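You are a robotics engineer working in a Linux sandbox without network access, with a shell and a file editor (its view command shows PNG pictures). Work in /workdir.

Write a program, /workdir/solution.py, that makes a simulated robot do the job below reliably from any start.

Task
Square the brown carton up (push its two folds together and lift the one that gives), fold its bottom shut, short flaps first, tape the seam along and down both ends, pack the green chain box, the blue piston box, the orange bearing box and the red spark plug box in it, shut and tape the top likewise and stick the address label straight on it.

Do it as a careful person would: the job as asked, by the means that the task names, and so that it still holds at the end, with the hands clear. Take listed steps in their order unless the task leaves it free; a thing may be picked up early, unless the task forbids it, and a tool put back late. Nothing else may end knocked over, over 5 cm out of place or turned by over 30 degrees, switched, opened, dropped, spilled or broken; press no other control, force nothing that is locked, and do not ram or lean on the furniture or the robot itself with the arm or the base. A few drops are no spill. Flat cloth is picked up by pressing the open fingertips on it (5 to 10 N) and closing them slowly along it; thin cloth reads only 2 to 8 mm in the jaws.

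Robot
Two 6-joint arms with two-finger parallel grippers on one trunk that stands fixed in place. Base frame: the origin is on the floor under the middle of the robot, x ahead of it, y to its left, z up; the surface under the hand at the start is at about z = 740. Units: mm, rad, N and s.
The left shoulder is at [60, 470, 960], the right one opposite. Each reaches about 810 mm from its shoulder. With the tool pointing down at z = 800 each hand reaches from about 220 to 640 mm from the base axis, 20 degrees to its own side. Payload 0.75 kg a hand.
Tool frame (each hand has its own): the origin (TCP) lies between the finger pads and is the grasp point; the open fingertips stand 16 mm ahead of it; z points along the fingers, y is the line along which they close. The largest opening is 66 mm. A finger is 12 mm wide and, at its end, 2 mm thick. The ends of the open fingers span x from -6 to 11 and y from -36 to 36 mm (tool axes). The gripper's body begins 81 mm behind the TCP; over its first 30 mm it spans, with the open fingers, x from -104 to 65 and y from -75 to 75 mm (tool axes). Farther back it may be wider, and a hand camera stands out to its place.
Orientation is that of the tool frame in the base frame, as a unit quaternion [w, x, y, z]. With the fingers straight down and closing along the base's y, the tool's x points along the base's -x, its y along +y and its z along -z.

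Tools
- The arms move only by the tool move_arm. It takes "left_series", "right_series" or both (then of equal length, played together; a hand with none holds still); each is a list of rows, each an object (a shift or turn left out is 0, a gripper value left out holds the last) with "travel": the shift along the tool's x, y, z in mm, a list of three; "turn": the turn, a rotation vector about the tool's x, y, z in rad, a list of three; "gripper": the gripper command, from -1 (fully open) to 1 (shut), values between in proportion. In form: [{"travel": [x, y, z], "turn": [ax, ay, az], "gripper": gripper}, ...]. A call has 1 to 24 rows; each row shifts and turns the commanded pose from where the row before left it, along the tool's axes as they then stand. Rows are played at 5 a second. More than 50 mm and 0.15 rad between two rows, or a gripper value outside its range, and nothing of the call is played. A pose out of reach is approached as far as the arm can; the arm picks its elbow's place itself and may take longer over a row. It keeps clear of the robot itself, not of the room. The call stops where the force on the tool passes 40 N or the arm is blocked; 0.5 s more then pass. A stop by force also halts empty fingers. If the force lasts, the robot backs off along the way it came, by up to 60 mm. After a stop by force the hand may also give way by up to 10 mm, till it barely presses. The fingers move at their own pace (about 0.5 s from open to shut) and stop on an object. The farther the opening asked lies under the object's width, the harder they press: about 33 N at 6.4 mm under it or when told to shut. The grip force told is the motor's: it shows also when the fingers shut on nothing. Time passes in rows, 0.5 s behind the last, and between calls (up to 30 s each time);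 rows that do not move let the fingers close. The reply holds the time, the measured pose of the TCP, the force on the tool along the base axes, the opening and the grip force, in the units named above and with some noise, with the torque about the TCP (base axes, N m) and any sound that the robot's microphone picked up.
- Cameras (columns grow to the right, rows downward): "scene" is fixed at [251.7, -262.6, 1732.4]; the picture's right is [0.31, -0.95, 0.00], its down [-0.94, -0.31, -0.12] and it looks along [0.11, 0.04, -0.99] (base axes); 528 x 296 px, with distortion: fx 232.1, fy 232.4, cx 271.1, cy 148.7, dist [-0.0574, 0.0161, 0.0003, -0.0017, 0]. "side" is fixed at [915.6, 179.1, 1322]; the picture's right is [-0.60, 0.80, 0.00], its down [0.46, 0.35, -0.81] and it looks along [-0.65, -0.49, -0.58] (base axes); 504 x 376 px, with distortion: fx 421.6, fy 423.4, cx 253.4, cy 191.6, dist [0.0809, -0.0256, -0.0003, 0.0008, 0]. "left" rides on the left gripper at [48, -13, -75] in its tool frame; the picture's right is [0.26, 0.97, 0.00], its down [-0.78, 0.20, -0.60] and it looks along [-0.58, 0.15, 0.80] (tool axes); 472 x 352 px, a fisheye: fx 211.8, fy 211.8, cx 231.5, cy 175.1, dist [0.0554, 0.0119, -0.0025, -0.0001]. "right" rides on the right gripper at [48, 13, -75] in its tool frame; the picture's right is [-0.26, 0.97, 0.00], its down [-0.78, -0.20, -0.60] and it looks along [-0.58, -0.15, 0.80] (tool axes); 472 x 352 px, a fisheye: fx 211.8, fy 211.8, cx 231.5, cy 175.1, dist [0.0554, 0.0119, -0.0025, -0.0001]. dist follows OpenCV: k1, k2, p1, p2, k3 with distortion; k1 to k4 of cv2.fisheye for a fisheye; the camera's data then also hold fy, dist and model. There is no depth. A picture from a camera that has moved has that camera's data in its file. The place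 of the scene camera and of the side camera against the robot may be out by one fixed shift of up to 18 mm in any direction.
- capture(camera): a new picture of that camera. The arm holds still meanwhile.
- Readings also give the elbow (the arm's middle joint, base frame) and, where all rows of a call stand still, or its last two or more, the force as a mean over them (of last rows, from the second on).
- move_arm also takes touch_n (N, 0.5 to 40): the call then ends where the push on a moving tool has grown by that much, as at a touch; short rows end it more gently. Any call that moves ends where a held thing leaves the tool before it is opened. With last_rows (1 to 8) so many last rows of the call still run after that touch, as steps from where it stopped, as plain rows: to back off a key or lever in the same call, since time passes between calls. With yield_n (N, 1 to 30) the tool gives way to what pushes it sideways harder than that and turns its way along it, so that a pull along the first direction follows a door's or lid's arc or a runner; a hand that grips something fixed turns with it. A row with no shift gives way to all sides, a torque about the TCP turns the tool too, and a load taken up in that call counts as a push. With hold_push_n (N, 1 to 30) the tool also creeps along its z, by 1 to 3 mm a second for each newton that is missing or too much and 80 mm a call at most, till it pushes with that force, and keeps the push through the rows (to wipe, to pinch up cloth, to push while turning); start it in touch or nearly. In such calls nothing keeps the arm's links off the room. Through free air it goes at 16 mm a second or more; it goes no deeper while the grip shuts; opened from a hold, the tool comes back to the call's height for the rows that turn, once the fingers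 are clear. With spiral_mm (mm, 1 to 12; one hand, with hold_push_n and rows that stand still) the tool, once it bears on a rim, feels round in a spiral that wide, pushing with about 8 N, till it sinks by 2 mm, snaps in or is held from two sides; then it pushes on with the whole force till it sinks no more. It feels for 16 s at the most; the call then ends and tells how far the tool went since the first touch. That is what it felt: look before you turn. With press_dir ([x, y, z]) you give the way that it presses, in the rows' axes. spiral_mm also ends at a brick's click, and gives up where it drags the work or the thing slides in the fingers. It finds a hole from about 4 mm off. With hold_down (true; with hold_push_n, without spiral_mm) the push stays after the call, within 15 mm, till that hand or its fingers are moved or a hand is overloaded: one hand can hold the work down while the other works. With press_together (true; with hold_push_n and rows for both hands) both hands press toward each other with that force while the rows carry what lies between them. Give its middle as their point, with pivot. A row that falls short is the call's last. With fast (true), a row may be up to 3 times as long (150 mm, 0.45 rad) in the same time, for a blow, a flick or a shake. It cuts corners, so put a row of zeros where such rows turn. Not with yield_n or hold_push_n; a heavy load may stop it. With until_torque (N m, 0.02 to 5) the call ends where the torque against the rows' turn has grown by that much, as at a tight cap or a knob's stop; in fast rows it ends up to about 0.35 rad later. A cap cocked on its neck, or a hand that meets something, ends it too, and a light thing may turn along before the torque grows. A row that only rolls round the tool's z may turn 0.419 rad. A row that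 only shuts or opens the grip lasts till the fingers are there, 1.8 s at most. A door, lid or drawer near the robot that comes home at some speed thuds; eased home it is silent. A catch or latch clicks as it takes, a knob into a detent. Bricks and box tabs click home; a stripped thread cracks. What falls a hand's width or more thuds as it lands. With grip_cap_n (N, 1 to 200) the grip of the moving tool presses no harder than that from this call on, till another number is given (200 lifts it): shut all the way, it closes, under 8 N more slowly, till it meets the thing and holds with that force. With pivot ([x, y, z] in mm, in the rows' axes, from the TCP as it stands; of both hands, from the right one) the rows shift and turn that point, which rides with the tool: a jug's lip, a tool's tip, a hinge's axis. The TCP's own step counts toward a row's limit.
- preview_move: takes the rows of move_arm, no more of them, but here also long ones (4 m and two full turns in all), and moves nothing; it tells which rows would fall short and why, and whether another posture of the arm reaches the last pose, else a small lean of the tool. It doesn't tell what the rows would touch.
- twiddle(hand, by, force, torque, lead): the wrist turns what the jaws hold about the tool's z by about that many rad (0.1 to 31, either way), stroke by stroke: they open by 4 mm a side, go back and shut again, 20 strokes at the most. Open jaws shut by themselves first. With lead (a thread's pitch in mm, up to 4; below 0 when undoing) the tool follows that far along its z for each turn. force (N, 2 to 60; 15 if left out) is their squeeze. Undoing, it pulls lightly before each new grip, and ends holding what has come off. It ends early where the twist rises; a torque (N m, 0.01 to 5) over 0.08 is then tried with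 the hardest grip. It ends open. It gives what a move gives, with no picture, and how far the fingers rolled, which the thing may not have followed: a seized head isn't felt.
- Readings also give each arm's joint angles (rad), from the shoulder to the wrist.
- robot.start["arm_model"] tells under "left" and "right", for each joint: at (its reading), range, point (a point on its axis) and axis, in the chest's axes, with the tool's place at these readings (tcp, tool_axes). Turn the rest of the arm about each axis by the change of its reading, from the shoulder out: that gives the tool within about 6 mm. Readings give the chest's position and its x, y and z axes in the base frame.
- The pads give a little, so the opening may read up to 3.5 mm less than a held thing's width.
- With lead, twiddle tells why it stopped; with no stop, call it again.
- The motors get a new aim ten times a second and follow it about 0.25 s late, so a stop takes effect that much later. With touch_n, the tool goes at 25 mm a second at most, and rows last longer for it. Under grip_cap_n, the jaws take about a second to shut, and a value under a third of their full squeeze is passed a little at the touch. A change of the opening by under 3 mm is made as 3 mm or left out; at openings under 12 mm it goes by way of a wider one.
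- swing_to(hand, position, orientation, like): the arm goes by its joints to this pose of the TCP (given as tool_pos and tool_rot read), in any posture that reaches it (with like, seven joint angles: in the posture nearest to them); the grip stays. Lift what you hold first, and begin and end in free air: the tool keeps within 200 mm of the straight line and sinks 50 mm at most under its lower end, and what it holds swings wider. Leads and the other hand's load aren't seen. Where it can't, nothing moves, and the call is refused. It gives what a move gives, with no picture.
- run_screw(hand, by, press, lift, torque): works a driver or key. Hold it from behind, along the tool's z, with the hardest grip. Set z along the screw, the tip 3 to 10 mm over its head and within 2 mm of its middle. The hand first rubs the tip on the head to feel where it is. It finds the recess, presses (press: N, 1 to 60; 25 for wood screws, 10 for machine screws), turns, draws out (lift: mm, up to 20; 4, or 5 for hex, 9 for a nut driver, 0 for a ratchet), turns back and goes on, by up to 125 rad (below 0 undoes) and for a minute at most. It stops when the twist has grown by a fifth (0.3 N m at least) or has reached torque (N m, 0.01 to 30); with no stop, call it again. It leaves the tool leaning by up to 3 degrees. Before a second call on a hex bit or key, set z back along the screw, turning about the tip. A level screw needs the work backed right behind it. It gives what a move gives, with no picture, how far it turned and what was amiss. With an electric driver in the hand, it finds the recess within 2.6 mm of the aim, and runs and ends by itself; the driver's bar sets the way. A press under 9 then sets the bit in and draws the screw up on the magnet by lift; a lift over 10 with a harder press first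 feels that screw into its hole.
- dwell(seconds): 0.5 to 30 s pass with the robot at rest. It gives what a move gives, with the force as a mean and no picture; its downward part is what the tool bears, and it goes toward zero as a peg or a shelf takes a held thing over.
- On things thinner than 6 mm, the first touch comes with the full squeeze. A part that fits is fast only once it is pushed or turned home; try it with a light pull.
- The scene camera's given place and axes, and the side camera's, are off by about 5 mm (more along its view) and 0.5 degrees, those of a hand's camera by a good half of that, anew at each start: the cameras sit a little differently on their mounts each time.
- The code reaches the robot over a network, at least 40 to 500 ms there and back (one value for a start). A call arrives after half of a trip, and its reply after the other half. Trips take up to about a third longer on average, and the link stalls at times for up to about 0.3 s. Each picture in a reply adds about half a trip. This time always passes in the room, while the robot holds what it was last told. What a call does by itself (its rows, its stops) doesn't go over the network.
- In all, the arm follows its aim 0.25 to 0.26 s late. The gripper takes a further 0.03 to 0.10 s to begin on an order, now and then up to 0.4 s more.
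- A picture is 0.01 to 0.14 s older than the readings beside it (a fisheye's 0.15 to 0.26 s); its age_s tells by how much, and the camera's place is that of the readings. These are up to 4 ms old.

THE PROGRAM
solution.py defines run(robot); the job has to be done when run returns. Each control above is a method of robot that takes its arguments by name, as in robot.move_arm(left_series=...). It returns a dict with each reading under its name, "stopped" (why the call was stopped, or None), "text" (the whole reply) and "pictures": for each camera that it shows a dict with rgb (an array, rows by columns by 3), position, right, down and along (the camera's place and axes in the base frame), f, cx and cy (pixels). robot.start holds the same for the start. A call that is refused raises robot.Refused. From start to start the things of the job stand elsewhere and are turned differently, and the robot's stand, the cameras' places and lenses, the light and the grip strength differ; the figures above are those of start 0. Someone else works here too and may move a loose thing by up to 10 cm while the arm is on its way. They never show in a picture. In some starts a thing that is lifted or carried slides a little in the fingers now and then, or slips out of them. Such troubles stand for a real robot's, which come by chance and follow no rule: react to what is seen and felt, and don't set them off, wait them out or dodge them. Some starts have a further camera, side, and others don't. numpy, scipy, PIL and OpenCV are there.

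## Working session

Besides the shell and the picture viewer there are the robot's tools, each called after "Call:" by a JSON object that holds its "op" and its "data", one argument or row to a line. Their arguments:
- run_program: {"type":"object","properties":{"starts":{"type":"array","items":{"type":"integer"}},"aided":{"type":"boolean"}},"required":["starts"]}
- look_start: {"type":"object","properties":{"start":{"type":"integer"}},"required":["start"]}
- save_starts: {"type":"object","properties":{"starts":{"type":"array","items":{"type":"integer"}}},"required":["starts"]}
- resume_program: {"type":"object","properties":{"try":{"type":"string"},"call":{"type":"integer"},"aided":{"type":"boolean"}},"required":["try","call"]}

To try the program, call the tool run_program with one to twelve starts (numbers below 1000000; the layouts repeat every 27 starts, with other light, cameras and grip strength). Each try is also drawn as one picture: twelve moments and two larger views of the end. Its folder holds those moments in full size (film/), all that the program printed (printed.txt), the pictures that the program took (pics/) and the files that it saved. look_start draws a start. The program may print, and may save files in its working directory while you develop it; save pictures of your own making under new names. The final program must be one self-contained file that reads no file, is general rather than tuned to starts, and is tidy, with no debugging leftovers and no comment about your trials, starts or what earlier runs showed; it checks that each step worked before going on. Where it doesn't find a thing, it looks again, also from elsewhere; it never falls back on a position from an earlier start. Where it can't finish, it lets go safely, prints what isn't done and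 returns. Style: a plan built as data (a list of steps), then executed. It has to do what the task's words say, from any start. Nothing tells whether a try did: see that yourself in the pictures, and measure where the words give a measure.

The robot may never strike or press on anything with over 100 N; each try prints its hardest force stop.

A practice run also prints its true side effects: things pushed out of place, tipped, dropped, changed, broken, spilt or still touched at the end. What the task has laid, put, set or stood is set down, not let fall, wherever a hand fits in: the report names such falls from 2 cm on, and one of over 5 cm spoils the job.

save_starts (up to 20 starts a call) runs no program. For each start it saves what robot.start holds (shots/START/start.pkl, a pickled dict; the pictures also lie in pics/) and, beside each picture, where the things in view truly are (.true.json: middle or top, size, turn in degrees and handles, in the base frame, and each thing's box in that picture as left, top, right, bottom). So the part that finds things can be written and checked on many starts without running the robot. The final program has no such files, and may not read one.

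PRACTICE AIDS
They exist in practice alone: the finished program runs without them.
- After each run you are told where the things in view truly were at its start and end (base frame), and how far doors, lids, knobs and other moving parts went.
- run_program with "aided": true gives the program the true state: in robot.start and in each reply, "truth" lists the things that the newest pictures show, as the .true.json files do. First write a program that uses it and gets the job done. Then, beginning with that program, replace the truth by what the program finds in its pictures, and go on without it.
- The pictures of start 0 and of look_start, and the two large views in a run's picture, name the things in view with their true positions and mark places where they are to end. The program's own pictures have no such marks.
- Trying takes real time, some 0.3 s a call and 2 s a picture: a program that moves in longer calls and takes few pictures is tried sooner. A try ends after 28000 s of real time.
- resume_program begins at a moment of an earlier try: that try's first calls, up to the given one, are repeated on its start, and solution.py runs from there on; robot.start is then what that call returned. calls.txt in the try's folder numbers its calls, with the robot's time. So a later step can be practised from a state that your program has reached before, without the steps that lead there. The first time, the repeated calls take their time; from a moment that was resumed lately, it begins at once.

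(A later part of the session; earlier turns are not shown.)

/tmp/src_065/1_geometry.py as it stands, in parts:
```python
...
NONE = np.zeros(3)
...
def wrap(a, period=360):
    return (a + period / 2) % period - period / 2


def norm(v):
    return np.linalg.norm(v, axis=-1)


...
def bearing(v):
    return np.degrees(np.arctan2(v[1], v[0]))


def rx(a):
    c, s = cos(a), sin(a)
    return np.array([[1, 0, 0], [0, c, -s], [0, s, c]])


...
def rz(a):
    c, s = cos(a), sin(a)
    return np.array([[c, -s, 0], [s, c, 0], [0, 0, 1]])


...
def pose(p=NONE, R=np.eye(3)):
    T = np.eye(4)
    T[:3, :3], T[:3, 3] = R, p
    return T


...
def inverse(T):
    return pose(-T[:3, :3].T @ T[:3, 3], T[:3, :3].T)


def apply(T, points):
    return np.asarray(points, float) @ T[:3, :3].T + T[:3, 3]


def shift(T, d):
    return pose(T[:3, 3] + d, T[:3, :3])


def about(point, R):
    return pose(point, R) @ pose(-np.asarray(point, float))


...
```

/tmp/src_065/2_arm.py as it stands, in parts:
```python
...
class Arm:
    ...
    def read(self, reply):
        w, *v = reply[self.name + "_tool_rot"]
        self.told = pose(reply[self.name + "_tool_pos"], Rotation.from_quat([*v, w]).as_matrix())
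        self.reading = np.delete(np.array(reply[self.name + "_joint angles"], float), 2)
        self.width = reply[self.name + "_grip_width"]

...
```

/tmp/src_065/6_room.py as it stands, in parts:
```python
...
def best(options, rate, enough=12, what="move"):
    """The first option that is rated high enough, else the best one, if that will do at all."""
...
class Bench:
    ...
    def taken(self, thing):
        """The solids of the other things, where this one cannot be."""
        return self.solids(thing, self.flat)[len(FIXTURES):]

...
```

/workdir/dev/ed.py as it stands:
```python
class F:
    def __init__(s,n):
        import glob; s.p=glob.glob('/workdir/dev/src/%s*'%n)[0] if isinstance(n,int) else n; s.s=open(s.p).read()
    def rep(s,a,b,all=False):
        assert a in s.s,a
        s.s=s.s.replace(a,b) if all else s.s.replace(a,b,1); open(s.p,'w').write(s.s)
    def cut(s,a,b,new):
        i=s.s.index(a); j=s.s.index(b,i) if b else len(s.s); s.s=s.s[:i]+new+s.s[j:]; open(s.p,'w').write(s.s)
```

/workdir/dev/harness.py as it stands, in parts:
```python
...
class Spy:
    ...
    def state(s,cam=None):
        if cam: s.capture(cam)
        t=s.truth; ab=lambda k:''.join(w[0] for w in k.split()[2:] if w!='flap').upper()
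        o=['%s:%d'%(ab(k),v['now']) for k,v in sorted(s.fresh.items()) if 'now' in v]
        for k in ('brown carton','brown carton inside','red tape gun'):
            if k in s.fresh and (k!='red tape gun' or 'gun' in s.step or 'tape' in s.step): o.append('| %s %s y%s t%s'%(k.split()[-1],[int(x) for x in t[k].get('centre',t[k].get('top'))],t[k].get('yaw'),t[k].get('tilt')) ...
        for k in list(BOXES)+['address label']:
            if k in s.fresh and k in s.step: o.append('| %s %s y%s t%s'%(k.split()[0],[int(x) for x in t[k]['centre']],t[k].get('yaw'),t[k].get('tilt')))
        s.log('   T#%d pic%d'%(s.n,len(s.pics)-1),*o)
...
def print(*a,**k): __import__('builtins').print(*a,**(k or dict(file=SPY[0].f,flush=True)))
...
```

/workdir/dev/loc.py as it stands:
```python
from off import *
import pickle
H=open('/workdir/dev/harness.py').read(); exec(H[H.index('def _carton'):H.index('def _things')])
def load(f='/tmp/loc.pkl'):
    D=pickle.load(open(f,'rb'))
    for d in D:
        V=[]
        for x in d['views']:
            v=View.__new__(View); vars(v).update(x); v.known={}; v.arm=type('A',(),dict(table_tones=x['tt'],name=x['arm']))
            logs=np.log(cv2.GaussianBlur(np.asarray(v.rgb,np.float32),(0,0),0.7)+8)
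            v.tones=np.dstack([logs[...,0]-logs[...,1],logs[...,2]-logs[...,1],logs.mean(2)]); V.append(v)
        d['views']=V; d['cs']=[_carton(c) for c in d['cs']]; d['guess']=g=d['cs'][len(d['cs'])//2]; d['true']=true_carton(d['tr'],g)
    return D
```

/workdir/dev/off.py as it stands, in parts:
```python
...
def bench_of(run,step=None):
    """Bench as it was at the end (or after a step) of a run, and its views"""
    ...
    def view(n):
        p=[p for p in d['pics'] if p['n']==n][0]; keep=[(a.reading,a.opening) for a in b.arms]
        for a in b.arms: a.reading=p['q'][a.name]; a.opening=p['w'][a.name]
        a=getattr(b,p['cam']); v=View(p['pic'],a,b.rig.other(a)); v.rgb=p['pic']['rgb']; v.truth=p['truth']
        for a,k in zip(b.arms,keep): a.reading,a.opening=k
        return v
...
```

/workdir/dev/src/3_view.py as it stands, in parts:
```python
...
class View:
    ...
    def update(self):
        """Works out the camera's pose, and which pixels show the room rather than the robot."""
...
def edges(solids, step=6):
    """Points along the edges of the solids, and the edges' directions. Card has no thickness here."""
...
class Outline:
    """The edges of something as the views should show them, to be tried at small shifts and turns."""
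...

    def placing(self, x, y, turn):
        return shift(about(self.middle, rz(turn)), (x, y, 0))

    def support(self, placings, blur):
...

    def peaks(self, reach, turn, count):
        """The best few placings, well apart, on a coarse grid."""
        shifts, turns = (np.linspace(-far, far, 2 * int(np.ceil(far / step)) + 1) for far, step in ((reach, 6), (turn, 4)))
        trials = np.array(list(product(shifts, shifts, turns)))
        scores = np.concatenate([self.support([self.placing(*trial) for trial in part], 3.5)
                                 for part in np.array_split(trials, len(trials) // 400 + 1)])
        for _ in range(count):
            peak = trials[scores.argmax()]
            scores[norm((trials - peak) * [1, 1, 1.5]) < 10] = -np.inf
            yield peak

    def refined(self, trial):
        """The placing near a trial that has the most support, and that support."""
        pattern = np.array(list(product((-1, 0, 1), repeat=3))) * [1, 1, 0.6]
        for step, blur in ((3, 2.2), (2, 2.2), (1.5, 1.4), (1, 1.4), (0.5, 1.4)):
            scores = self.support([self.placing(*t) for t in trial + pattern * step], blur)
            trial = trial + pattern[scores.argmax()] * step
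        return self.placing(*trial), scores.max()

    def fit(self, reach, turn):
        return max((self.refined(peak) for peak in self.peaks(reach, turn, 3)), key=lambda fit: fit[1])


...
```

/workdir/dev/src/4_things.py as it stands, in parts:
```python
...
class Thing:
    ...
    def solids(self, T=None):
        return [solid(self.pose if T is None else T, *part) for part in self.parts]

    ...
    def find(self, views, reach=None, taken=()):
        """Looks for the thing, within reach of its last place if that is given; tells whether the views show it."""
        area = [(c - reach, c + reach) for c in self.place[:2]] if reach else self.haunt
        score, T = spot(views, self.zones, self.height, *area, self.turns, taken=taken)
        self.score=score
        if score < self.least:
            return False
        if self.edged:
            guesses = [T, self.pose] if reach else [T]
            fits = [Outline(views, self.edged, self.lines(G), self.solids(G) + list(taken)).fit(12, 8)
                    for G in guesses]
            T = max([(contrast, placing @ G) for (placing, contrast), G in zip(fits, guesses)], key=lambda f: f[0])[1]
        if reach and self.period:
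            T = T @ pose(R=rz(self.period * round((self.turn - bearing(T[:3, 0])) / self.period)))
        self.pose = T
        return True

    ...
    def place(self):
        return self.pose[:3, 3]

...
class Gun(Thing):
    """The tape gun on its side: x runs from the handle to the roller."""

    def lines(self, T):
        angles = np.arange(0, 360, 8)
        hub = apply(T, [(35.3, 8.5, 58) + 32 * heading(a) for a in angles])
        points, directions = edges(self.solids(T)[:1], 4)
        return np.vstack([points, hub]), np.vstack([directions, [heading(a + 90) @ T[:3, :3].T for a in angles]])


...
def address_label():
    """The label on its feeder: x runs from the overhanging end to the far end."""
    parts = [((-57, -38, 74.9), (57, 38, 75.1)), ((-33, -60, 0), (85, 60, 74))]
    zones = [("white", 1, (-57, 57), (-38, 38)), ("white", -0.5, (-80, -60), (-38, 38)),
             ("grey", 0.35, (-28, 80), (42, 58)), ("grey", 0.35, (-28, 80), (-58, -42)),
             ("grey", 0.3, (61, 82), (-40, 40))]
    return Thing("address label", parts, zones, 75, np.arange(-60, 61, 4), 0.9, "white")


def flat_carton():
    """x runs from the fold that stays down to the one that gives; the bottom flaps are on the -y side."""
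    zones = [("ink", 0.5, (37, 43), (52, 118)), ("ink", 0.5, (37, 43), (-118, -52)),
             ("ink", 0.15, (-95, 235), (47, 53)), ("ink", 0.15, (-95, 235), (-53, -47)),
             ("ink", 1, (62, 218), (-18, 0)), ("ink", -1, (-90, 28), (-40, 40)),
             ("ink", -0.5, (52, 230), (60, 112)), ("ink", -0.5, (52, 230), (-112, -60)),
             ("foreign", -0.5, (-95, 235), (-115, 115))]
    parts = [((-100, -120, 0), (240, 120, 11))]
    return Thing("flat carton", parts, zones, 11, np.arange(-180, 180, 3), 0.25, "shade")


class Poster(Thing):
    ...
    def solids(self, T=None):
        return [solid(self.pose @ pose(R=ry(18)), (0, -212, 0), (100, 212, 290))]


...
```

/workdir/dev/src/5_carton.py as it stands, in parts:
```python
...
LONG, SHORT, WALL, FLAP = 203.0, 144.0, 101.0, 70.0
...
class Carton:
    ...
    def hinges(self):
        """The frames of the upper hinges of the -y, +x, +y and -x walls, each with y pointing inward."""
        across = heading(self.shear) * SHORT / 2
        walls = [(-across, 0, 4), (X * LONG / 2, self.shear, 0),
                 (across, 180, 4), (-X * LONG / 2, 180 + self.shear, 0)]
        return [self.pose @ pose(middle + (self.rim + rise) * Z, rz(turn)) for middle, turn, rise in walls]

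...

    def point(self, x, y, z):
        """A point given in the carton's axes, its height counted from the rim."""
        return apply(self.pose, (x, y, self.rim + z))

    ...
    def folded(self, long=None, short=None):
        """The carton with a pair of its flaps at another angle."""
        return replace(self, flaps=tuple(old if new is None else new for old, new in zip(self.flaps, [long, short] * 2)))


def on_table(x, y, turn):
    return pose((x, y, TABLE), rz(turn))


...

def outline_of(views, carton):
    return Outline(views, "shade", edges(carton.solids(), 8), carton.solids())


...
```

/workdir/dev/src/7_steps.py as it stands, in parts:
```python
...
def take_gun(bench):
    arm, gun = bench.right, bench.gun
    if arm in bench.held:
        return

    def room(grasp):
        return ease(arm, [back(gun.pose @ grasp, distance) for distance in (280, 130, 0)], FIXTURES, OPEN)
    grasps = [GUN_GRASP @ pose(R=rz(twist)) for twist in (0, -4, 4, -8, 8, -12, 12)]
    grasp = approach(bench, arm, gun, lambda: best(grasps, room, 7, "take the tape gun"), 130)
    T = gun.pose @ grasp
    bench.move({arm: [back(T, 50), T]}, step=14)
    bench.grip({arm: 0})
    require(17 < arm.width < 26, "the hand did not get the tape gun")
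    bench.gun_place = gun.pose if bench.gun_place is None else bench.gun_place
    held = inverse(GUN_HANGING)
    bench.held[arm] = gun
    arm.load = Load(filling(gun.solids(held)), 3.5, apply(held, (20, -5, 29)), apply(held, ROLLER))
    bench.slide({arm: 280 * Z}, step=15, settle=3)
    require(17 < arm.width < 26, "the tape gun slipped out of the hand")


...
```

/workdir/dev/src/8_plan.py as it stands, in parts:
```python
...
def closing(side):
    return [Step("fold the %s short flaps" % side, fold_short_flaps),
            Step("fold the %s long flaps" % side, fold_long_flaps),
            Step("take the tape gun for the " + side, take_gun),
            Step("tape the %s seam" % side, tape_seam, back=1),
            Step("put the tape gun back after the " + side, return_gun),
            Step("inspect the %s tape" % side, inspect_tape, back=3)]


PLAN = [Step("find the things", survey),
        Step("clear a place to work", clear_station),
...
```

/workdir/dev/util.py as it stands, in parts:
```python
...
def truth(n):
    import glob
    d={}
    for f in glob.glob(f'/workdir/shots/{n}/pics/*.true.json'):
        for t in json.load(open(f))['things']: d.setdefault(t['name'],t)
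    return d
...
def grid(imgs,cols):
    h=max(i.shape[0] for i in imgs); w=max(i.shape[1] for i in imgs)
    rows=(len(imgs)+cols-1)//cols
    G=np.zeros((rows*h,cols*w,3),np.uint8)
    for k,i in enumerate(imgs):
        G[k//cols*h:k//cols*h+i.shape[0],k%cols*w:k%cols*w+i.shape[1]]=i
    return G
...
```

```bash
cd /workdir/dev; python - <<'E'
import sys; sys.path.insert(0,'/workdir/dev')
from ed import F
f=F(3)
f.rep('''    def peaks(self, reach, turn, count):
        """The best few placings, well apart, on a coarse grid."""
        shifts, turns = (np.linspace(-far, far, 2 * int(np.ceil(far / step)) + 1) for far, step in ((reach, 6), (turn, 4)))
        trials = np.array(list(product(shifts, shifts, turns)))
        scores = np.concatenate([self.support([self.placing(*trial) for trial in part], 3.5)
                                 for part in np.array_split(trials, len(trials) // 400 + 1)])
        for _ in range(count):
            peak = trials[scores.argmax()]
            scores[norm((trials - peak) * [1, 1, 1.5]) < 10] = -np.inf
            yield peak
''','''    def peaks(self, reach, turn, step=6):
        """The best few trials, well apart, on a coarse grid."""
        shifts, turns = (np.linspace(-far, far, 2 * int(np.ceil(far / by)) + 1)
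                         for far, by in ((reach, step), (turn, step / 1.5)))
        trials = np.array(list(product(shifts, shifts, turns)))
        scores = np.concatenate([self.support(self.placings(part), 0.58 * step)
                                 for part in np.array_split(trials, len(trials) // 300 + 1)])
        for _ in range(step // 2):
            peak = trials[scores.argmax()]
            scores[norm((trials - peak) * [1, 1, 1.5]) < 1.7 * step] = -np.inf
            yield peak
''')
f.rep('''    def placing(self, x, y, turn):
        return shift(about(self.middle, rz(turn)), (x, y, 0))
''','''    def placings(self, trials):
        """The motions of trials, each a shift in x and y and a turn about the outline's middle."""
        T = np.tile(np.eye(4), (len(trials), 1, 1))
        T[:, :3, :3] = Rotation.from_rotvec(np.outer(np.radians(trials[:, 2]), Z)).as_matrix()
        T[:, :3, 3] = self.middle - T[:, :3, :3] @ self.middle + trials * [1, 1, 0]
        return T
''')
f.rep('''        for step, blur in ((3, 2.2), (2, 2.2), (1.5, 1.4), (1, 1.4), (0.5, 1.4)):
            scores = self.support([self.placing(*t) for t in trial + pattern * step], blur)
            trial = trial + pattern[scores.argmax()] * step
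        return self.placing(*trial), scores.max()

    def fit(self, reach, turn):
        return max((self.refined(peak) for peak in self.peaks(reach, turn, 3)), key=lambda fit: fit[1])
''','''        for step, blur in ((3.5, 2.2), (2, 2.2), (1.5, 1.4), (1, 1.4), (0.5, 1.4)):
            placings = self.placings(trial + pattern * step)
            scores = self.support(placings, blur)
            trial = trial + pattern[scores.argmax()] * step
        return placings[scores.argmax()], scores.max()

    def fit(self, trials):
        return max(map(self.refined, trials), key=lambda fit: fit[1])
''')
f=F(4)
f.rep('''            fits = [Outline(views, self.edged, self.lines(G), self.solids(G) + list(taken)).fit(12, 8)
                    for G in guesses]
''','''            outlines = [Outline(views, self.edged, self.lines(G), self.solids(G) + list(taken)) for G in guesses]
            fits = [outline.fit(outline.peaks(10, 8)) for outline in outlines]
''')
f=F(5)
f.rep('''    def point(self''','''    def lines(self, step):
        """The edges that show: neither a crease that is not bent, nor what the shut long flaps cover."""
        points, directions = edges(self.solids(), step)
        x, y, z = apply(inverse(self.pose), points).T
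        keep = (min(self.long) < 80) | (np.abs(x) > 95) | (np.abs(y) > 70) | (z > self.rim + 2)
        for hinge, angle in zip(self.hinges(), self.flaps):
            keep &= (abs(angle) > 15) | (norm(apply(inverse(hinge), points)[:, 1:]) > 1)
        return points[keep], directions[keep]

    def point(self''')
f.cut('def outline_of',None,'''def outline_of(views, carton, step=8):
    return Outline(views, "shade", carton.lines(step), carton.solids())


def flap_seen(views, carton, i):
    """The carton with this flap at the angle that the views show; in doubt it stays as it is."""
    def turned(angle):
        return replace(carton, flaps=(*carton.flaps[:i], angle, *carton.flaps[i + 1:]))

    def free_edge(angle):
        hinge = carton.hinges()[i] @ pose(R=rx(-angle))
        points = apply(hinge, [(x, 0, FLAP) for x in np.linspace(-0.45, 0.45, 20) * (SHORT if i % 2 else LONG)])
        lines = points, np.tile(hinge[:3, 0], (len(points), 1))
        return Outline(views, "shade", lines, turned(angle).solids()).support([pose()], 2.2)[0]

    def whole(angle):
        doubt = 0.2 * min(abs(angle - carton.flaps[i]), 20)
        return outline_of(views, turned(angle)).support([pose()], 2.2)[0] - doubt
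    rivals = sorted(range(-10, 101, 6) if i % 2 else range(-62, 67, 6), key=free_edge)[-3:]
    angle = max([carton.flaps[i], *rivals], key=whole)
    return turned(max(angle + np.array([0, -1.5, 1.5, -3, 3, -4.5, 4.5]), key=free_edge))


Fit = namedtuple("Fit", "support clarity carton")


def settled(views, carton, afar=False):
    """The carton shifted and turned to where the views show its edges best."""
    outline, trials = outline_of(views, carton), [NONE]
    if afar:
        trials = [*outline.peaks(24, 8), *outline_of(views, carton, 20).peaks(117, 36, 9)]
    placing, support = outline.fit(trials)
    return Fit(support, support / (outline.length + 20), replace(carton, pose=placing @ carton.pose))


def likeliest(views, guesses):
    """The carton as the views show it, starting from guesses at its shape and place."""
    def finest(cartons, afar=False):
        return max((settled(views, carton, afar) for carton in cartons), key=lambda fit: fit.support)
    fit = finest(guesses, True)
    if fit.carton.pose[2, 2] < 0.5:
        return fit
    if fit.clarity < 0.13:
        fit = finest([fit.carton] + [replace(c, shear=c.shear + more) for c in guesses for more in (-18, 18)], True)
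    for changes in ((0, -6, 6), (0, -2.5, 2.5)):
        carton = fit.carton
        for i in (0, 2, 1, 3):
            if min(carton.long) < (30 if i % 2 else 80):
                carton = flap_seen(views, carton, i)
        fit = finest([replace(carton, shear=carton.shear + change) for change in changes])
    return fit
''')
E
cat > tloc.py <<'E'
from loc import *
import multiprocessing as mp
D=[d for d in load(sys.argv[1]) if not d['run'].startswith('050')]; FAR=17; ROT=5
for a in sys.argv[2:]: exec(a)
def one(i):
    d=D[i]; t=d['true']; rng=np.random.default_rng(i); t0=time.process_time()
    o=outline_of(d['views'],t); P,s=o.fit(o.peaks(10,3)); ref=replace(t,pose=P@t.pose); kr=s/(o.length+20)
    g=d['guess']; lie=t.pose[2,2]<0.5
    off=np.r_[rng.uniform(-FAR,FAR,2),0]; R=rz(rng.uniform(-ROT,ROT))
    if lie: cs=[replace(c,pose=shift(about(t.pose[:3,3],R),off)@c.pose) for c in d['cs']]
    else: cs=[replace(g,pose=shift(ref.pose,off)@pose(R=R))]
    if 'stand' in d['step']: cs=[replace(cs[0],shear=42)]
    if 'tape the' in d['step']: cs=[cs[0].folded(50,88)]
    if 'short' in d['step']: cs=[cs[0].folded(short=a) for a in (87,0)]
    if 'long' in d['step'] and 'fold' in d['step']: cs=[cs[0].folded(long=a) for a in (47,-20)]
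    if 'spread' in d['step']: cs=[cs[0].folded(long=a) for a in (-40,0)]
    _,k,c=likeliest(d['views'],cs)
    e=np.r_[c.pose[:2,3]-ref.pose[:2,3],wrap(bearing(c.along)-bearing(ref.along)),c.shear-t.shear]; fe=np.subtract(c.flaps,t.flaps)
    bad=np.abs(e[:2]).max()>5 or abs(e[2])>2.5 or abs(e[3])>4 or np.abs(fe).max()>7
    return '%s %s #%d %-18s kref %.3f k %.3f e%s flaps%s true%s %.1fs'%('BAD' if bad else '   ',d['run'][-2:],d['n'],d['step'][:18],kr,k,e.round().astype(int),fe.round().astype(int),np.round(t.flaps).astype(int),time.process_time()-t0)
cv2.setNumThreads(1)
R=mp.Pool(2).map(one,range(len(D)),1)
print('\n'.join(r for r in R if r.startswith('BAD') or SHOW in r)); print(sum(r.startswith('BAD') for r in R),'of',len(R),'time',np.mean([float(r.split()[-1][:-1]) for r in R]))
E
export OMP_NUM_THREADS=1 OPENBLAS_NUM_THREADS=1; ./py tloc.py /tmp/loc.pkl "SHOW=' sh'"; ./py tloc.py /tmp/loc.pkl "SHOW='zz'" FAR=90 ROT=30
```

```text
    19 #95 fold the bottom sh kref 0.247 k 0.256 e[ 0  0 -1  1] flaps[ 2 -2  0  2] true[-40  84 -38  89] 1.6s
    19 #297 fold the top short kref 0.214 k 0.221 e[ 0  0 -1  2] flaps[ 3 -3  0  1] true[-41  84 -38  89] 1.5s
    57 #111 fold the bottom sh kref 0.203 k 0.207 e[-1  0  0 -1] flaps[ 0  1 -2  3] true[-42   0 -38   1] 3.4s
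    57 #114 fold the bottom sh kref 0.210 k 0.212 e[-1  0  0 -1] flaps[ 0  3  0 -1] true[-42   0 -38   1] 3.6s
    57 #123 fold the bottom sh kref 0.205 k 0.198 e[-1  0  0 -1] flaps[2 0 0 1] true[-42   0 -38   1] 3.7s
    57 #131 fold the bottom sh kref 0.195 k 0.202 e[-1  0  0 -1] flaps[0 1 0 1] true[-42   0 -38   1] 4.0s
    60 #112 fold the bottom sh kref 0.236 k 0.247 e[ 0  0 -1  1] flaps[2 1 1 3] true[-44  82 -36  87] 1.5s
BAD 60 #163 tape the bottom se kref 0.206 k 0.202 e[ 0 -1  0  0] flaps[ 0 -2 43  2] true[ 44  88 -14  88] 0.7s
BAD 60 #165 tape the bottom se kref 0.146 k 0.068 e[75 38 -2 21] flaps[12  0 59  0] true[ 44  88 -14  88] 1.1s
    67 #112 fold the bottom sh kref 0.258 k 0.258 e[1 0 0 1] flaps[0 4 0 4] true[-41  83 -37  88] 1.6s
2 of 51 time 1.6313725490196076
BAD 60 #122 fold the bottom lo kref 0.186 k 0.154 e[-5 -6  0  3] flaps[-6  2  8  4] true[44 83 -5 88] 3.3s
BAD 60 #163 tape the bottom se kref 0.206 k 0.203 e[0 0 0 0] flaps[ 0 -2 43  1] true[ 44  88 -14  88] 1.2s
BAD 60 #165 tape the bottom se kref 0.146 k 0.073 e[100 133  31  23] flaps[-106    6   65   -6] true[ 44  88 -14  88] 1.2s
BAD 67 #162 tape the bottom se kref 0.198 k 0.083 e[49 46 -1  9] flaps[-3 -1 -4 -1] true[53 89 53 89] 1.1s
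4 of 51 time 1.7196078431372548
```

```bash
cd /workdir/dev; cat > /tmp/a.py <<'E'
from off import *
import off
OLD=len(sys.argv)>1
if OLD: exec(''.join(open(f).read() for f in sorted(glob.glob('/tmp/src_065/[34]*.py'))),vars(off))
TRUE={'tape gun':('red tape gun',0),'flat carton':('brown carton',0),'address label':('address label',90)}
E={}; E1={}
for run in sorted(glob.glob('/workdir/runs/065*')):
    b=bench_of(run,'find the things'); P=[p for p in b.d['pics'] if p['cam'] in('left','right')]; V=[b.view(p['n']) for p in P[:12]]
    tr={}
    for v in V: tr.update(v.truth)
    R=[]
    for t in b.loose:
        t.find(V,15,b.taken(t)); k,dy=TRUE.get(t.name,(t.name,0)); x=tr[k]
        R.append(np.r_[t.place[:2]-x['centre'][:2],wrap(t.turn-x['yaw']-dy,t.period or 360)])
    R=np.array(R); R-=np.median(R[1:],0)
    for t,r in zip(b.loose,R): E.setdefault(t.name,[]).append(r)
    for p in P[12:]:
        if p['step'].startswith('take the tape') or p['step'].startswith('clear a'):
            v=b.view(p['n'])
            for t in b.loose:
                k,dy=TRUE.get(t.name,(t.name,0))
                if k in v.truth and norm(v.eye-v.truth[k]['centre'])<260 and t is not b.flat:
                    x=v.truth[k]; keep=t.pose; t.pose=on_table(*(np.array(x['centre'][:2])+[5,-4]),x['yaw']+dy+3)
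                    if t.find([v],15,b.taken(t)): E1.setdefault(t.name,[]).append(np.r_[t.place[:2]-x['centre'][:2],wrap(t.turn-x['yaw']-dy,t.period or 360)])
                    t.pose=keep
for k,e in E.items(): e=np.array(e); e1=np.array(E1.get(k,[[0,0,0]])); print('%-20s'%k,'rms',np.sqrt((e**2).mean(0)),'max',np.abs(e).max(0),'| single',len(e1),np.sqrt((e1**2).mean(0)),np.abs(e1).max(0))
E
export OMP_NUM_THREADS=1 OPENBLAS_NUM_THREADS=1; (./py /tmp/a.py old > /tmp/o1 2>&1 &  ./py /tmp/a.py > /tmp/o2 2>&1; wait); cat /tmp/o1; echo; cat /tmp/o2
```

```text
tape gun             rms [5.4 5.2 1.7] max [13.2  7.8  2.4] | single 2 [7.4 3.2 0.4] [10.1  3.8  0.4]
address label        rms [1.1 0.9 0.4] max [1.8 2.3 0.7] | single 2 [3.1 1.2 0.4] [3.9 1.5 0.6]
flat carton          rms [55.  42.1 31.3] max [155.6 119.1  88.5] | single 1 [0. 0. 0.] [0 0 0]
green chain box      rms [0.7 1.  0.5] max [1.3 1.9 1.1] | single 3 [6.3 4.8 0.6] [10.   8.1  0.9]
blue piston box      rms [0.9 0.9 0.7] max [1.5 2.1 1.8] | single 9 [5.1 2.4 2.2] [11.   6.5  6.2]
orange bearing box   rms [0.5 1.3 1. ] max [1.3 3.  2.2] | single 5 [3.5 0.7 1.2] [6.2 1.  1.7]
red spark plug box   rms [1.  0.4 0.3] max [2.2 0.8 0.7] | single 4 [6.1 0.7 0.6] [9.9 1.2 0.9]

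tape gun             rms [5.8 5.3 1.7] max [14.7  7.5  2.6] | single 2 [2.4 3.6 0.5] [3.1 4.9 0.7]
address label        rms [1.  0.9 0.3] max [1.7 2.3 0.4] | single 2 [3.2 1.3 0.4] [4.  1.5 0.4]
flat carton          rms [55.2 42.1 31.3] max [156.  118.9  88.5] | single 1 [0. 0. 0.] [0 0 0]
green chain box      rms [0.8 0.8 0.5] max [1.2 1.4 1.1] | single 3 [6.3 4.9 0.8] [10.   8.5  1.2]
blue piston box      rms [0.8 0.9 0.5] max [1.5 1.7 1.1] | single 9 [5.2 2.1 2.3] [11.   6.   6.1]
orange bearing box   rms [1.  1.3 0.9] max [2.8 3.  1.4] | single 5 [3.4 0.7 1. ] [6.  1.  1.7]
red spark plug box   rms [0.9 0.5 0.4] max [2.2 1.  0.8] | single 4 [6.2 0.6 0.6] [10.   1.   0.9]
```

```bash
cd /workdir; ls dev dev/src; wc -l dev/src/*; cat dev/build
```

```text
dev:
__pycache__
bot.py
build
c48.pkl
cal.pkl
cal.py
dry.py
dry2.py
ed.py
exp_flip.py
give.py
harness.py
ident.py
ident2.py
l
lay.pkl
lay.py
lib.py
loc.py
map.py
mklay.py
mkloc.py
off.py
py
ref.pkl
ref.py
s
src
sum
survey_test.py
t
t1.py
t2.py
t3.py
t4.py
t5.py
t6.py
t7.py
t8.py
tloc.py
truecam.pkl
truecam.py
util.py
vis.py

dev/src:
1_geometry.py
2_arm.py
3_view.py
4_things.py
5_carton.py
6_room.py
7_steps.py
8_plan.py
  167 dev/src/1_geometry.py
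  238 dev/src/2_arm.py
  319 dev/src/3_view.py
  136 dev/src/4_things.py
  124 dev/src/5_carton.py
  247 dev/src/6_room.py
  739 dev/src/7_steps.py
   69 dev/src/8_plan.py
 2039 total
#!/bin/bash
# build [dev settings...] ; "build final" leaves the harness out
cd /workdir
if [ "$1" == final ]; then cat dev/src/*.py | grep -v -E "self.score=|tape_cover|print\('  " > solution.py
else cat dev/src/*.py dev/harness.py > solution.py; for a in "$@"; do echo "$a" >> solution.py; done; [ -f dev/patch.py ] && cat dev/patch.py >> solution.py; fi
python -m pyflakes solution.py 2>/dev/null | head; python -c "import ast;ast.parse(open('/workdir/solution.py').read())"; wc -l solution.py
```

```bash
cd /workdir; cat dev/src/1_*.py dev/src/2_*.py
```

```text
"""Makes up a flat carton, packs four boxes in it, tapes it shut and labels it.

Units are mm and N. Angles are in degrees, except joint angles, which are in rad.
A pose is a 4 x 4 matrix in the base frame; a solid is a (pose, half sizes) pair.
"""
import heapq
from collections import Counter, namedtuple
from dataclasses import dataclass, field, replace
from itertools import combinations, islice, product

import cv2
import numpy as np
from scipy.optimize import least_squares
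from scipy.spatial.transform import Rotation

X, Y, Z = np.eye(3)
NONE = np.zeros(3)
TABLE = 740.0


class Trouble(Exception):
    """Something did not turn out as intended."""


def require(condition, complaint):
    if not condition:
        raise Trouble(complaint)


# ---------------------------------------------------------------- geometry

def sin(a):
    return np.sin(np.radians(a))


def cos(a):
    return np.cos(np.radians(a))


def wrap(a, period=360):
    return (a + period / 2) % period - period / 2


def norm(v):
    return np.linalg.norm(v, axis=-1)


def unit(v):
    v = np.asarray(v, float)
    return v / (norm(v)[..., None] + 1e-12)


def cross(a, b):
    return np.array([a[1] * b[2] - a[2] * b[1], a[2] * b[0] - a[0] * b[2], a[0] * b[1] - a[1] * b[0]])


def heading(a):
    return np.array([cos(a), sin(a), 0.0])


def bearing(v):
    return np.degrees(np.arctan2(v[1], v[0]))


def rx(a):
    c, s = cos(a), sin(a)
    return np.array([[1, 0, 0], [0, c, -s], [0, s, c]])


def ry(a):
    c, s = cos(a), sin(a)
    return np.array([[c, 0, s], [0, 1, 0], [-s, 0, c]])


def rz(a):
    c, s = cos(a), sin(a)
    return np.array([[c, -s, 0], [s, c, 0], [0, 0, 1]])


def rotvec(R):
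    return Rotation.from_matrix(R).as_rotvec()


def pose(p=NONE, R=np.eye(3)):
    T = np.eye(4)
    T[:3, :3], T[:3, 3] = R, p
    return T


def nudge(v):
    """The pose of a small shift and a rotation vector."""
    return pose(v[:3], Rotation.from_rotvec(v[3:]).as_matrix())


def inverse(T):
    return pose(-T[:3, :3].T @ T[:3, 3], T[:3, :3].T)


def apply(T, points):
    return np.asarray(points, float) @ T[:3, :3].T + T[:3, 3]


def shift(T, d):
    return pose(T[:3, 3] + d, T[:3, :3])


def about(point, R):
    return pose(point, R) @ pose(-np.asarray(point, float))


def between(A, B, k):
    turn = Rotation.from_rotvec(rotvec(A[:3, :3].T @ B[:3, :3]) * k).as_matrix()
    return pose(A[:3, 3] * (1 - k) + B[:3, 3] * k, A[:3, :3] @ turn)


def apart(A, B):
    """How far two poses lie apart, in mm and in rad."""
    return norm(A[:3, 3] - B[:3, 3]), np.arccos(np.clip((np.sum(A[:3, :3] * B[:3, :3]) - 1) / 2, -1, 1))


def axes(z, x=None, y=None):
    """The orientation with this z axis, and its x or y axis as near as can be to the one given."""
    z = unit(z)
    x = np.asarray(cross(y, z) if x is None else x, float)
    x = unit(x - z * (x @ z))
    return np.column_stack([x, cross(z, x), z])


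def leaning(toward, tilt):
    """Where the fingers point when the hand leans from the vertical toward a level direction."""
    return -toward * sin(tilt) - Z * cos(tilt)


def tip(point, z, x=None, y=None):
    """The tool pose that has the fingertips at a point."""
    R = axes(z, x, y)
    return pose(np.asarray(point, float) - 16 * R[:, 2], R)


def solid(T, low, high):
    low, high = np.array(low, float), np.array(high, float)
    return T @ pose((low + high) / 2), np.abs(high - low) / 2


def gaps(balls, solids):
    """The least distance from each ball (x, y, z, radius) to any of the solids."""
    least = np.full(balls.shape[:-1], 999.0)
    for T, half in solids:
        out = np.abs((balls[..., :3] - T[:3, 3]) @ T[:3, :3]) - half
        least = np.minimum(least, norm(np.maximum(out, 0)) + np.minimum(out.max(-1), 0))
    return least - balls[..., 3]


def moved(T, balls):
    return np.column_stack([apply(T, balls[:, :3]), balls[:, 3]])


def filling(solids, step=30):
    """Balls that roughly fill the solids."""
    balls = []
    for T, half in solids:
        r = min(max(half.min(), 6), step)
        lines = [np.linspace(r - h, h - r, 2 + int(2 * (h - r) / step)) if h > r + 1 else [0] for h in half]
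        balls += [(*apply(T, p), r) for p in product(*lines)]
    return np.array(balls)


# ---------------------------------------------------------------- the arms

LOW = np.array([-3.054, -1.815, 0.035, -3.054, 0.10, -3.054])
HIGH = np.array([3.054, 1.2217, 3.1067, 3.054, 2.199, 3.054])
FLANGE = np.array([[0, 0, 1.0], [0, 1, 0], [-1, 0, 0]])
UPPER_ARM, FOREARM, HAND = np.array([60, 0, 300.0]), 300.0, 200.0
STICKING = np.array([5.0, 11.5, 10.0, 4.0, 2.5, 5.0]) / 1000  # rad by which a moving joint trails
GIVE = np.array([13.0, 4.0, 3.7, 12.0, 4.5, 12.0]) / 1e6  # rad per N mm
OPEN = 66.0

# The hand as balls in the tool frame; a finger's y is counted from its pad.
FINGER = np.array([(x, r, z, r) for z, r, xs in ((12, 3, (-1, 6)), (0, 4, (-3, 9)), (-16, 6, (-4, 12)),
                                                 (-38, 9, (-5, 16)), (-60, 12, (-6, 20))) for x in xs], float)
PALM = np.array([(x, y, -93, 13) for x in (-17, 17) for y in (-62, -31, 0, 31, 62)]
                + [(46, 0, -82, 19), (-82, 0, -110, 24), (-50, 0, -120, 24),
                   (0, 0, -130, 38), (0, 0, -165, 36), (0, 0, -200, 36)], float)
TIPS = 2 * len(FINGER)

Aim = namedtuple("Aim", "pose push", defaults=[NONE])
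Load = namedtuple("Load", "balls weight centre nose", defaults=[np.zeros((0, 4)), 0.0, NONE, NONE])


class Arm:
    """One arm's kinematics and state. Joint angles are true ones: the reading plus the zero error."""

    def __init__(self, name, start):
        self.name = name
        self.side = 1 if name == "right" else -1
        self.shoulder = np.array([60, -470 * self.side, 960.0])
        self.zero = np.zeros(6)
        self.load = Load()
        self.softness, self.lessons = np.array([0.35, 0.7]), [(0.01, 0, 0.0035), (0, 0.01, 0.007)]
        self.read(start)
        self.opening = self.width
        self.mount = inverse(self.told) @ camera_pose(start["pictures"][name])
        self.blind = np.zeros(np.shape(start["pictures"][name]["rgb"])[:2], bool)
        self.table_tones = NONE
        self.restart()

    def read(self, reply):
        w, *v = reply[self.name + "_tool_rot"]
        self.told = pose(reply[self.name + "_tool_pos"], Rotation.from_quat([*v, w]).as_matrix())
        self.reading = np.delete(np.array(reply[self.name + "_joint angles"], float), 2)
        self.width = reply[self.name + "_grip_width"]

    def restart(self):
        """Takes the measured pose as the commanded one, as the robot does after a stop."""
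        self.command, self.order, self.aim = self.told, self.reading, self.reading + self.zero
        self.sense, self.push = np.zeros(6), NONE

    @property
    def goal(self):
        return self.forward(self.aim)

    @property
    def at(self):
        return self.forward(self.reading + self.zero)

    @property
    def miss(self):
        """By how much the tool is off its goal."""
        return self.at[:3, 3] - self.goal[:3, 3]

    def chain(self, q):
        """The tool's pose, and a point on and the direction of each joint's axis."""
        s, a = self.side, np.degrees(q)
        waist = rz(s * a[0])
        elbow = self.shoulder + waist @ ry(a[1]) @ UPPER_ARM
        forearm = waist @ ry(a[1] + a[2] - 90)
        wrist = elbow + FOREARM * forearm[:, 0]
        rolled = forearm @ rx(s * a[3])
        hand = rolled @ ry(a[4]) @ rx(s * a[5])
        points = [self.shoulder, self.shoulder, elbow, wrist, wrist, wrist]
        directions = [s * Z, waist[:, 1], waist[:, 1], s * forearm[:, 0], rolled[:, 1], s * hand[:, 0]]
        return pose(wrist + HAND * hand[:, 0], hand @ FLANGE), points, directions

    def forward(self, q):
        return self.chain(q)[0]

    def solve(self, T):
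        """The joint angles for a tool pose, elbow up and wrist bent down; None if there are none."""
        w = T[:3, 3] - HAND * T[:3, 2] - self.shoulder
        d, upper, s = norm(w), norm(UPPER_ARM), self.side
        if not 120 < d < upper + FOREARM - 2:
            return None
        waist, rise = np.arctan2(w[1], w[0]), np.arcsin(w[2] / d)
        up = rise + np.arccos((upper ** 2 + d * d - FOREARM ** 2) / (2 * upper * d))
        fore = rise - np.arccos((FOREARM ** 2 + d * d - upper ** 2) / (2 * FOREARM * d))
        lift = np.arctan2(UPPER_ARM[2], UPPER_ARM[0]) - up
        M = (rz(np.degrees(waist)) @ ry(-np.degrees(fore))).T @ T[:3, :3] @ FLANGE.T
        q = np.array([s * waist, lift, np.pi / 2 - lift - fore, s * np.arctan2(M[1, 0], -M[2, 0]),
                      np.arccos(np.clip(M[0, 0], -1, 1)), s * np.arctan2(M[0, 1], M[0, 2])])
        return q if self.slack(q) > 0 else None

    def slack(self, q):
        """How far the joints are from their ends, in rad."""
        return min((q - self.zero - LOW).min(), (HIGH - q + self.zero).min())

    def yielding(self, q, sense, push):
        """By how much the joints fall short of their order at q: by sag, by friction, and under load and push."""
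        T, points, directions = self.chain(q)
        R, load = T[:3, :3], self.load
        upper, fore, hand = points[2] - points[1], points[3] - points[2], 100 * R[:, 2] - 12 * R[:, 0]
        weights = [NONE, 44 * upper + 44 * fore + 33 * hand, 30 * (fore + hand), 70 * hand, 56 * hand, 60 * hand]
        force = push + load.weight * Z
        torque = cross(R @ load.nose, push) + cross(R @ load.centre, load.weight * Z)
        sag = [cross(a, w)[2] / 1e6 for a, w in zip(directions, weights)]
        strain = [a @ (cross(T[:3, 3] - p, force) + torque) for p, a in zip(points, directions)]
        return np.array([sag, STICKING * sense, GIVE * strain])

    def order_for(self, q, sense, push):
        """What the soft joints must be told so that they come to rest at q."""
        return q - self.zero + [*self.softness, 1] @ self.yielding(q, sense, push)

    def learn(self):
        """Fits this arm's sag and friction anew, after a move through free air."""
        sag, friction, strain = self.yielding(self.aim, self.sense, self.push)
        self.lessons += list(zip(sag, friction, self.order - self.reading - strain))[:3]
        table = np.array(self.lessons)
        self.softness = np.linalg.lstsq(table[:, :2], table[:, 2], rcond=None)[0].clip(0, 1.3)

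    def balls(self, q, opening=None, load=None):
        """The arm as balls: the fingers first, then the rest of the hand, the links and the load."""
        T, points, _ = self.chain(q)
        finger = FINGER + [0, (self.opening if opening is None else opening) / 2, 0, 0]
        links = [(*(a + (b - a) * k), 30) for a, b, ks in ((points[3], points[2], np.linspace(0.15, 1, 6)),
                                                           (points[2], points[1], (0.2, 0.4, 0.6))) for k in ks]
        hand = np.vstack([finger, finger * [1, -1, 1, 1], PALM])
        return np.vstack([moved(T, hand), links, moved(T, (load or self.load).balls)])


def clearance(a, b):
    """The least distance between two sets of balls."""
    return (norm(a[:, None, :3] - b[None, :, :3]) - a[:, None, 3] - b[None, :, 3]).min()


def as_aims(way):
    way = way if isinstance(way, list) else [way]
    return [a if isinstance(a, Aim) else Aim(a) for a in way]


def subdivide(ways, step, turn):
    """Cuts the arms' ways, which are of equal length, into equally many short steps."""
    fine = {arm: way[:1] for arm, way in ways.items()}
    for i in range(1, len(next(iter(ways.values())))):
        legs = {arm: way[i - 1:i + 1] for arm, way in ways.items()}
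        rows = max(max(*np.divide(apart(a.pose, b.pose), (step, turn)), norm(a.push - b.push) / 4, 1)
                   for a, b in legs.values())
        rows = int(np.ceil(rows - 1e-6))
        for arm, (a, b) in legs.items():
            fine[arm] += [Aim(between(a.pose, b.pose, k), a.push + (b.push - a.push) * k)
                          for k in np.arange(1, rows + 1) / rows]
    return fine


class Rig:
    """Moves the two arms and takes pictures."""

    def __init__(self, robot):
        self.robot = robot
        self.left, self.right = self.arms = Arm("left", robot.start), Arm("right", robot.start)
        self.sounds = []

    def other(self, arm):
        return self.left if arm is self.right else self.right

    def take(self, reply):
        for arm in self.arms:
            arm.read(reply)
        for line in reply["text"].splitlines():
            if "heard:" in line:
                self.sounds += line.split("heard:")[1].replace(",", " ").split()
        return reply

    def play(self, paths, grips=None, settle=1):
        """Takes the arms through lists of (joint angles, push); grips are openings in mm."""
        grips, tracks = grips or {}, {}
        length = max([len(path) for path in paths.values()], default=0) + settle
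        for arm in (a for a in self.arms if a in paths or a in grips):
            path = paths.get(arm) or [(arm.aim, arm.push)]
            q, sense = arm.aim, arm.sense
            tracks[arm] = [(q, sense, arm.push, arm.order, arm.command)]
            for following, push in path + path[-1:] * (length - len(path)):
                q, sense = following, np.clip(sense + (following - q) / 0.002, -1, 1)
                order = arm.order_for(q, sense, push)
                tracks[arm].append((q, sense, push, order, arm.forward(order)))
            arm.opening = grips.get(arm, arm.opening)
        i = 0
        while i < length:
            if any(np.greater(apart(t[i][4], t[i + 1][4]), (48, 0.145)).any() for t in tracks.values()):
                for arm, track in tracks.items():
                    middle = [(a + b) / 2 for a, b in zip(track[i][:4], track[i + 1][:4])]
                    track.insert(i + 1, (*middle, arm.forward(middle[3])))
                length += 1
            else:
                i += 1
        for first in range(0, length, 24):
            self.send({arm: track[first:first + 25] for arm, track in tracks.items()}, grips)

    def send(self, tracks, grips):
        series = {}
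        for arm, track in tracks.items():
            grip = {"gripper": float(1 - 2 * grips[arm] / OPEN)} if arm in grips else {}
            steps = [inverse(a[4]) @ b[4] for a, b in zip(track, track[1:])]
            series[arm.name + "_series"] = [
                {"travel": d[:3, 3].tolist(), "turn": rotvec(d[:3, :3]).tolist(), **grip} for d in steps]
        reply = self.take(self.robot.move_arm(**series))
        for arm, track in tracks.items():
            arm.aim, arm.sense, arm.push, arm.order, arm.command = track[-1]
        if reply["stopped"] or "out of reach" in reply["text"]:
            for arm in tracks:
                arm.restart()
            raise Trouble("a move ended early (%s)" % (reply["stopped"] or "out of reach"))

    def move(self, ways, grips=None, step=12, turn=0.11, settle=1):
        """Takes the tools along straight lines through poses, or through aims that also push."""
        ways = {arm: [Aim(arm.goal, arm.push)] + as_aims(way) for arm, way in ways.items()}
        paths = {arm: [(arm.solve(a.pose), a.push) for a in way[1:]]
                 for arm, way in subdivide(ways, step, turn).items()}
        for arm, path in paths.items():
            qs = [arm.aim] + [q for q, _ in path]
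            if any(q is None for q in qs) or np.abs(np.diff(qs, axis=0)).max() > 1:
                raise Trouble("the %s arm cannot follow its way" % arm.name)
        self.play(paths, grips, settle)

    def grip(self, grips):
        self.play({}, grips, settle=2)
        for arm in grips:
            arm.opening = arm.width

    def slide(self, offsets, **manner):
        """Shifts the tools and ends their push."""
        self.move({arm: shift(arm.goal, offset) for arm, offset in offsets.items()}, **manner)

    def look(self, arm):
        return View(self.robot.capture(camera=arm.name)["pictures"][arm.name], arm, self.other(arm))
```

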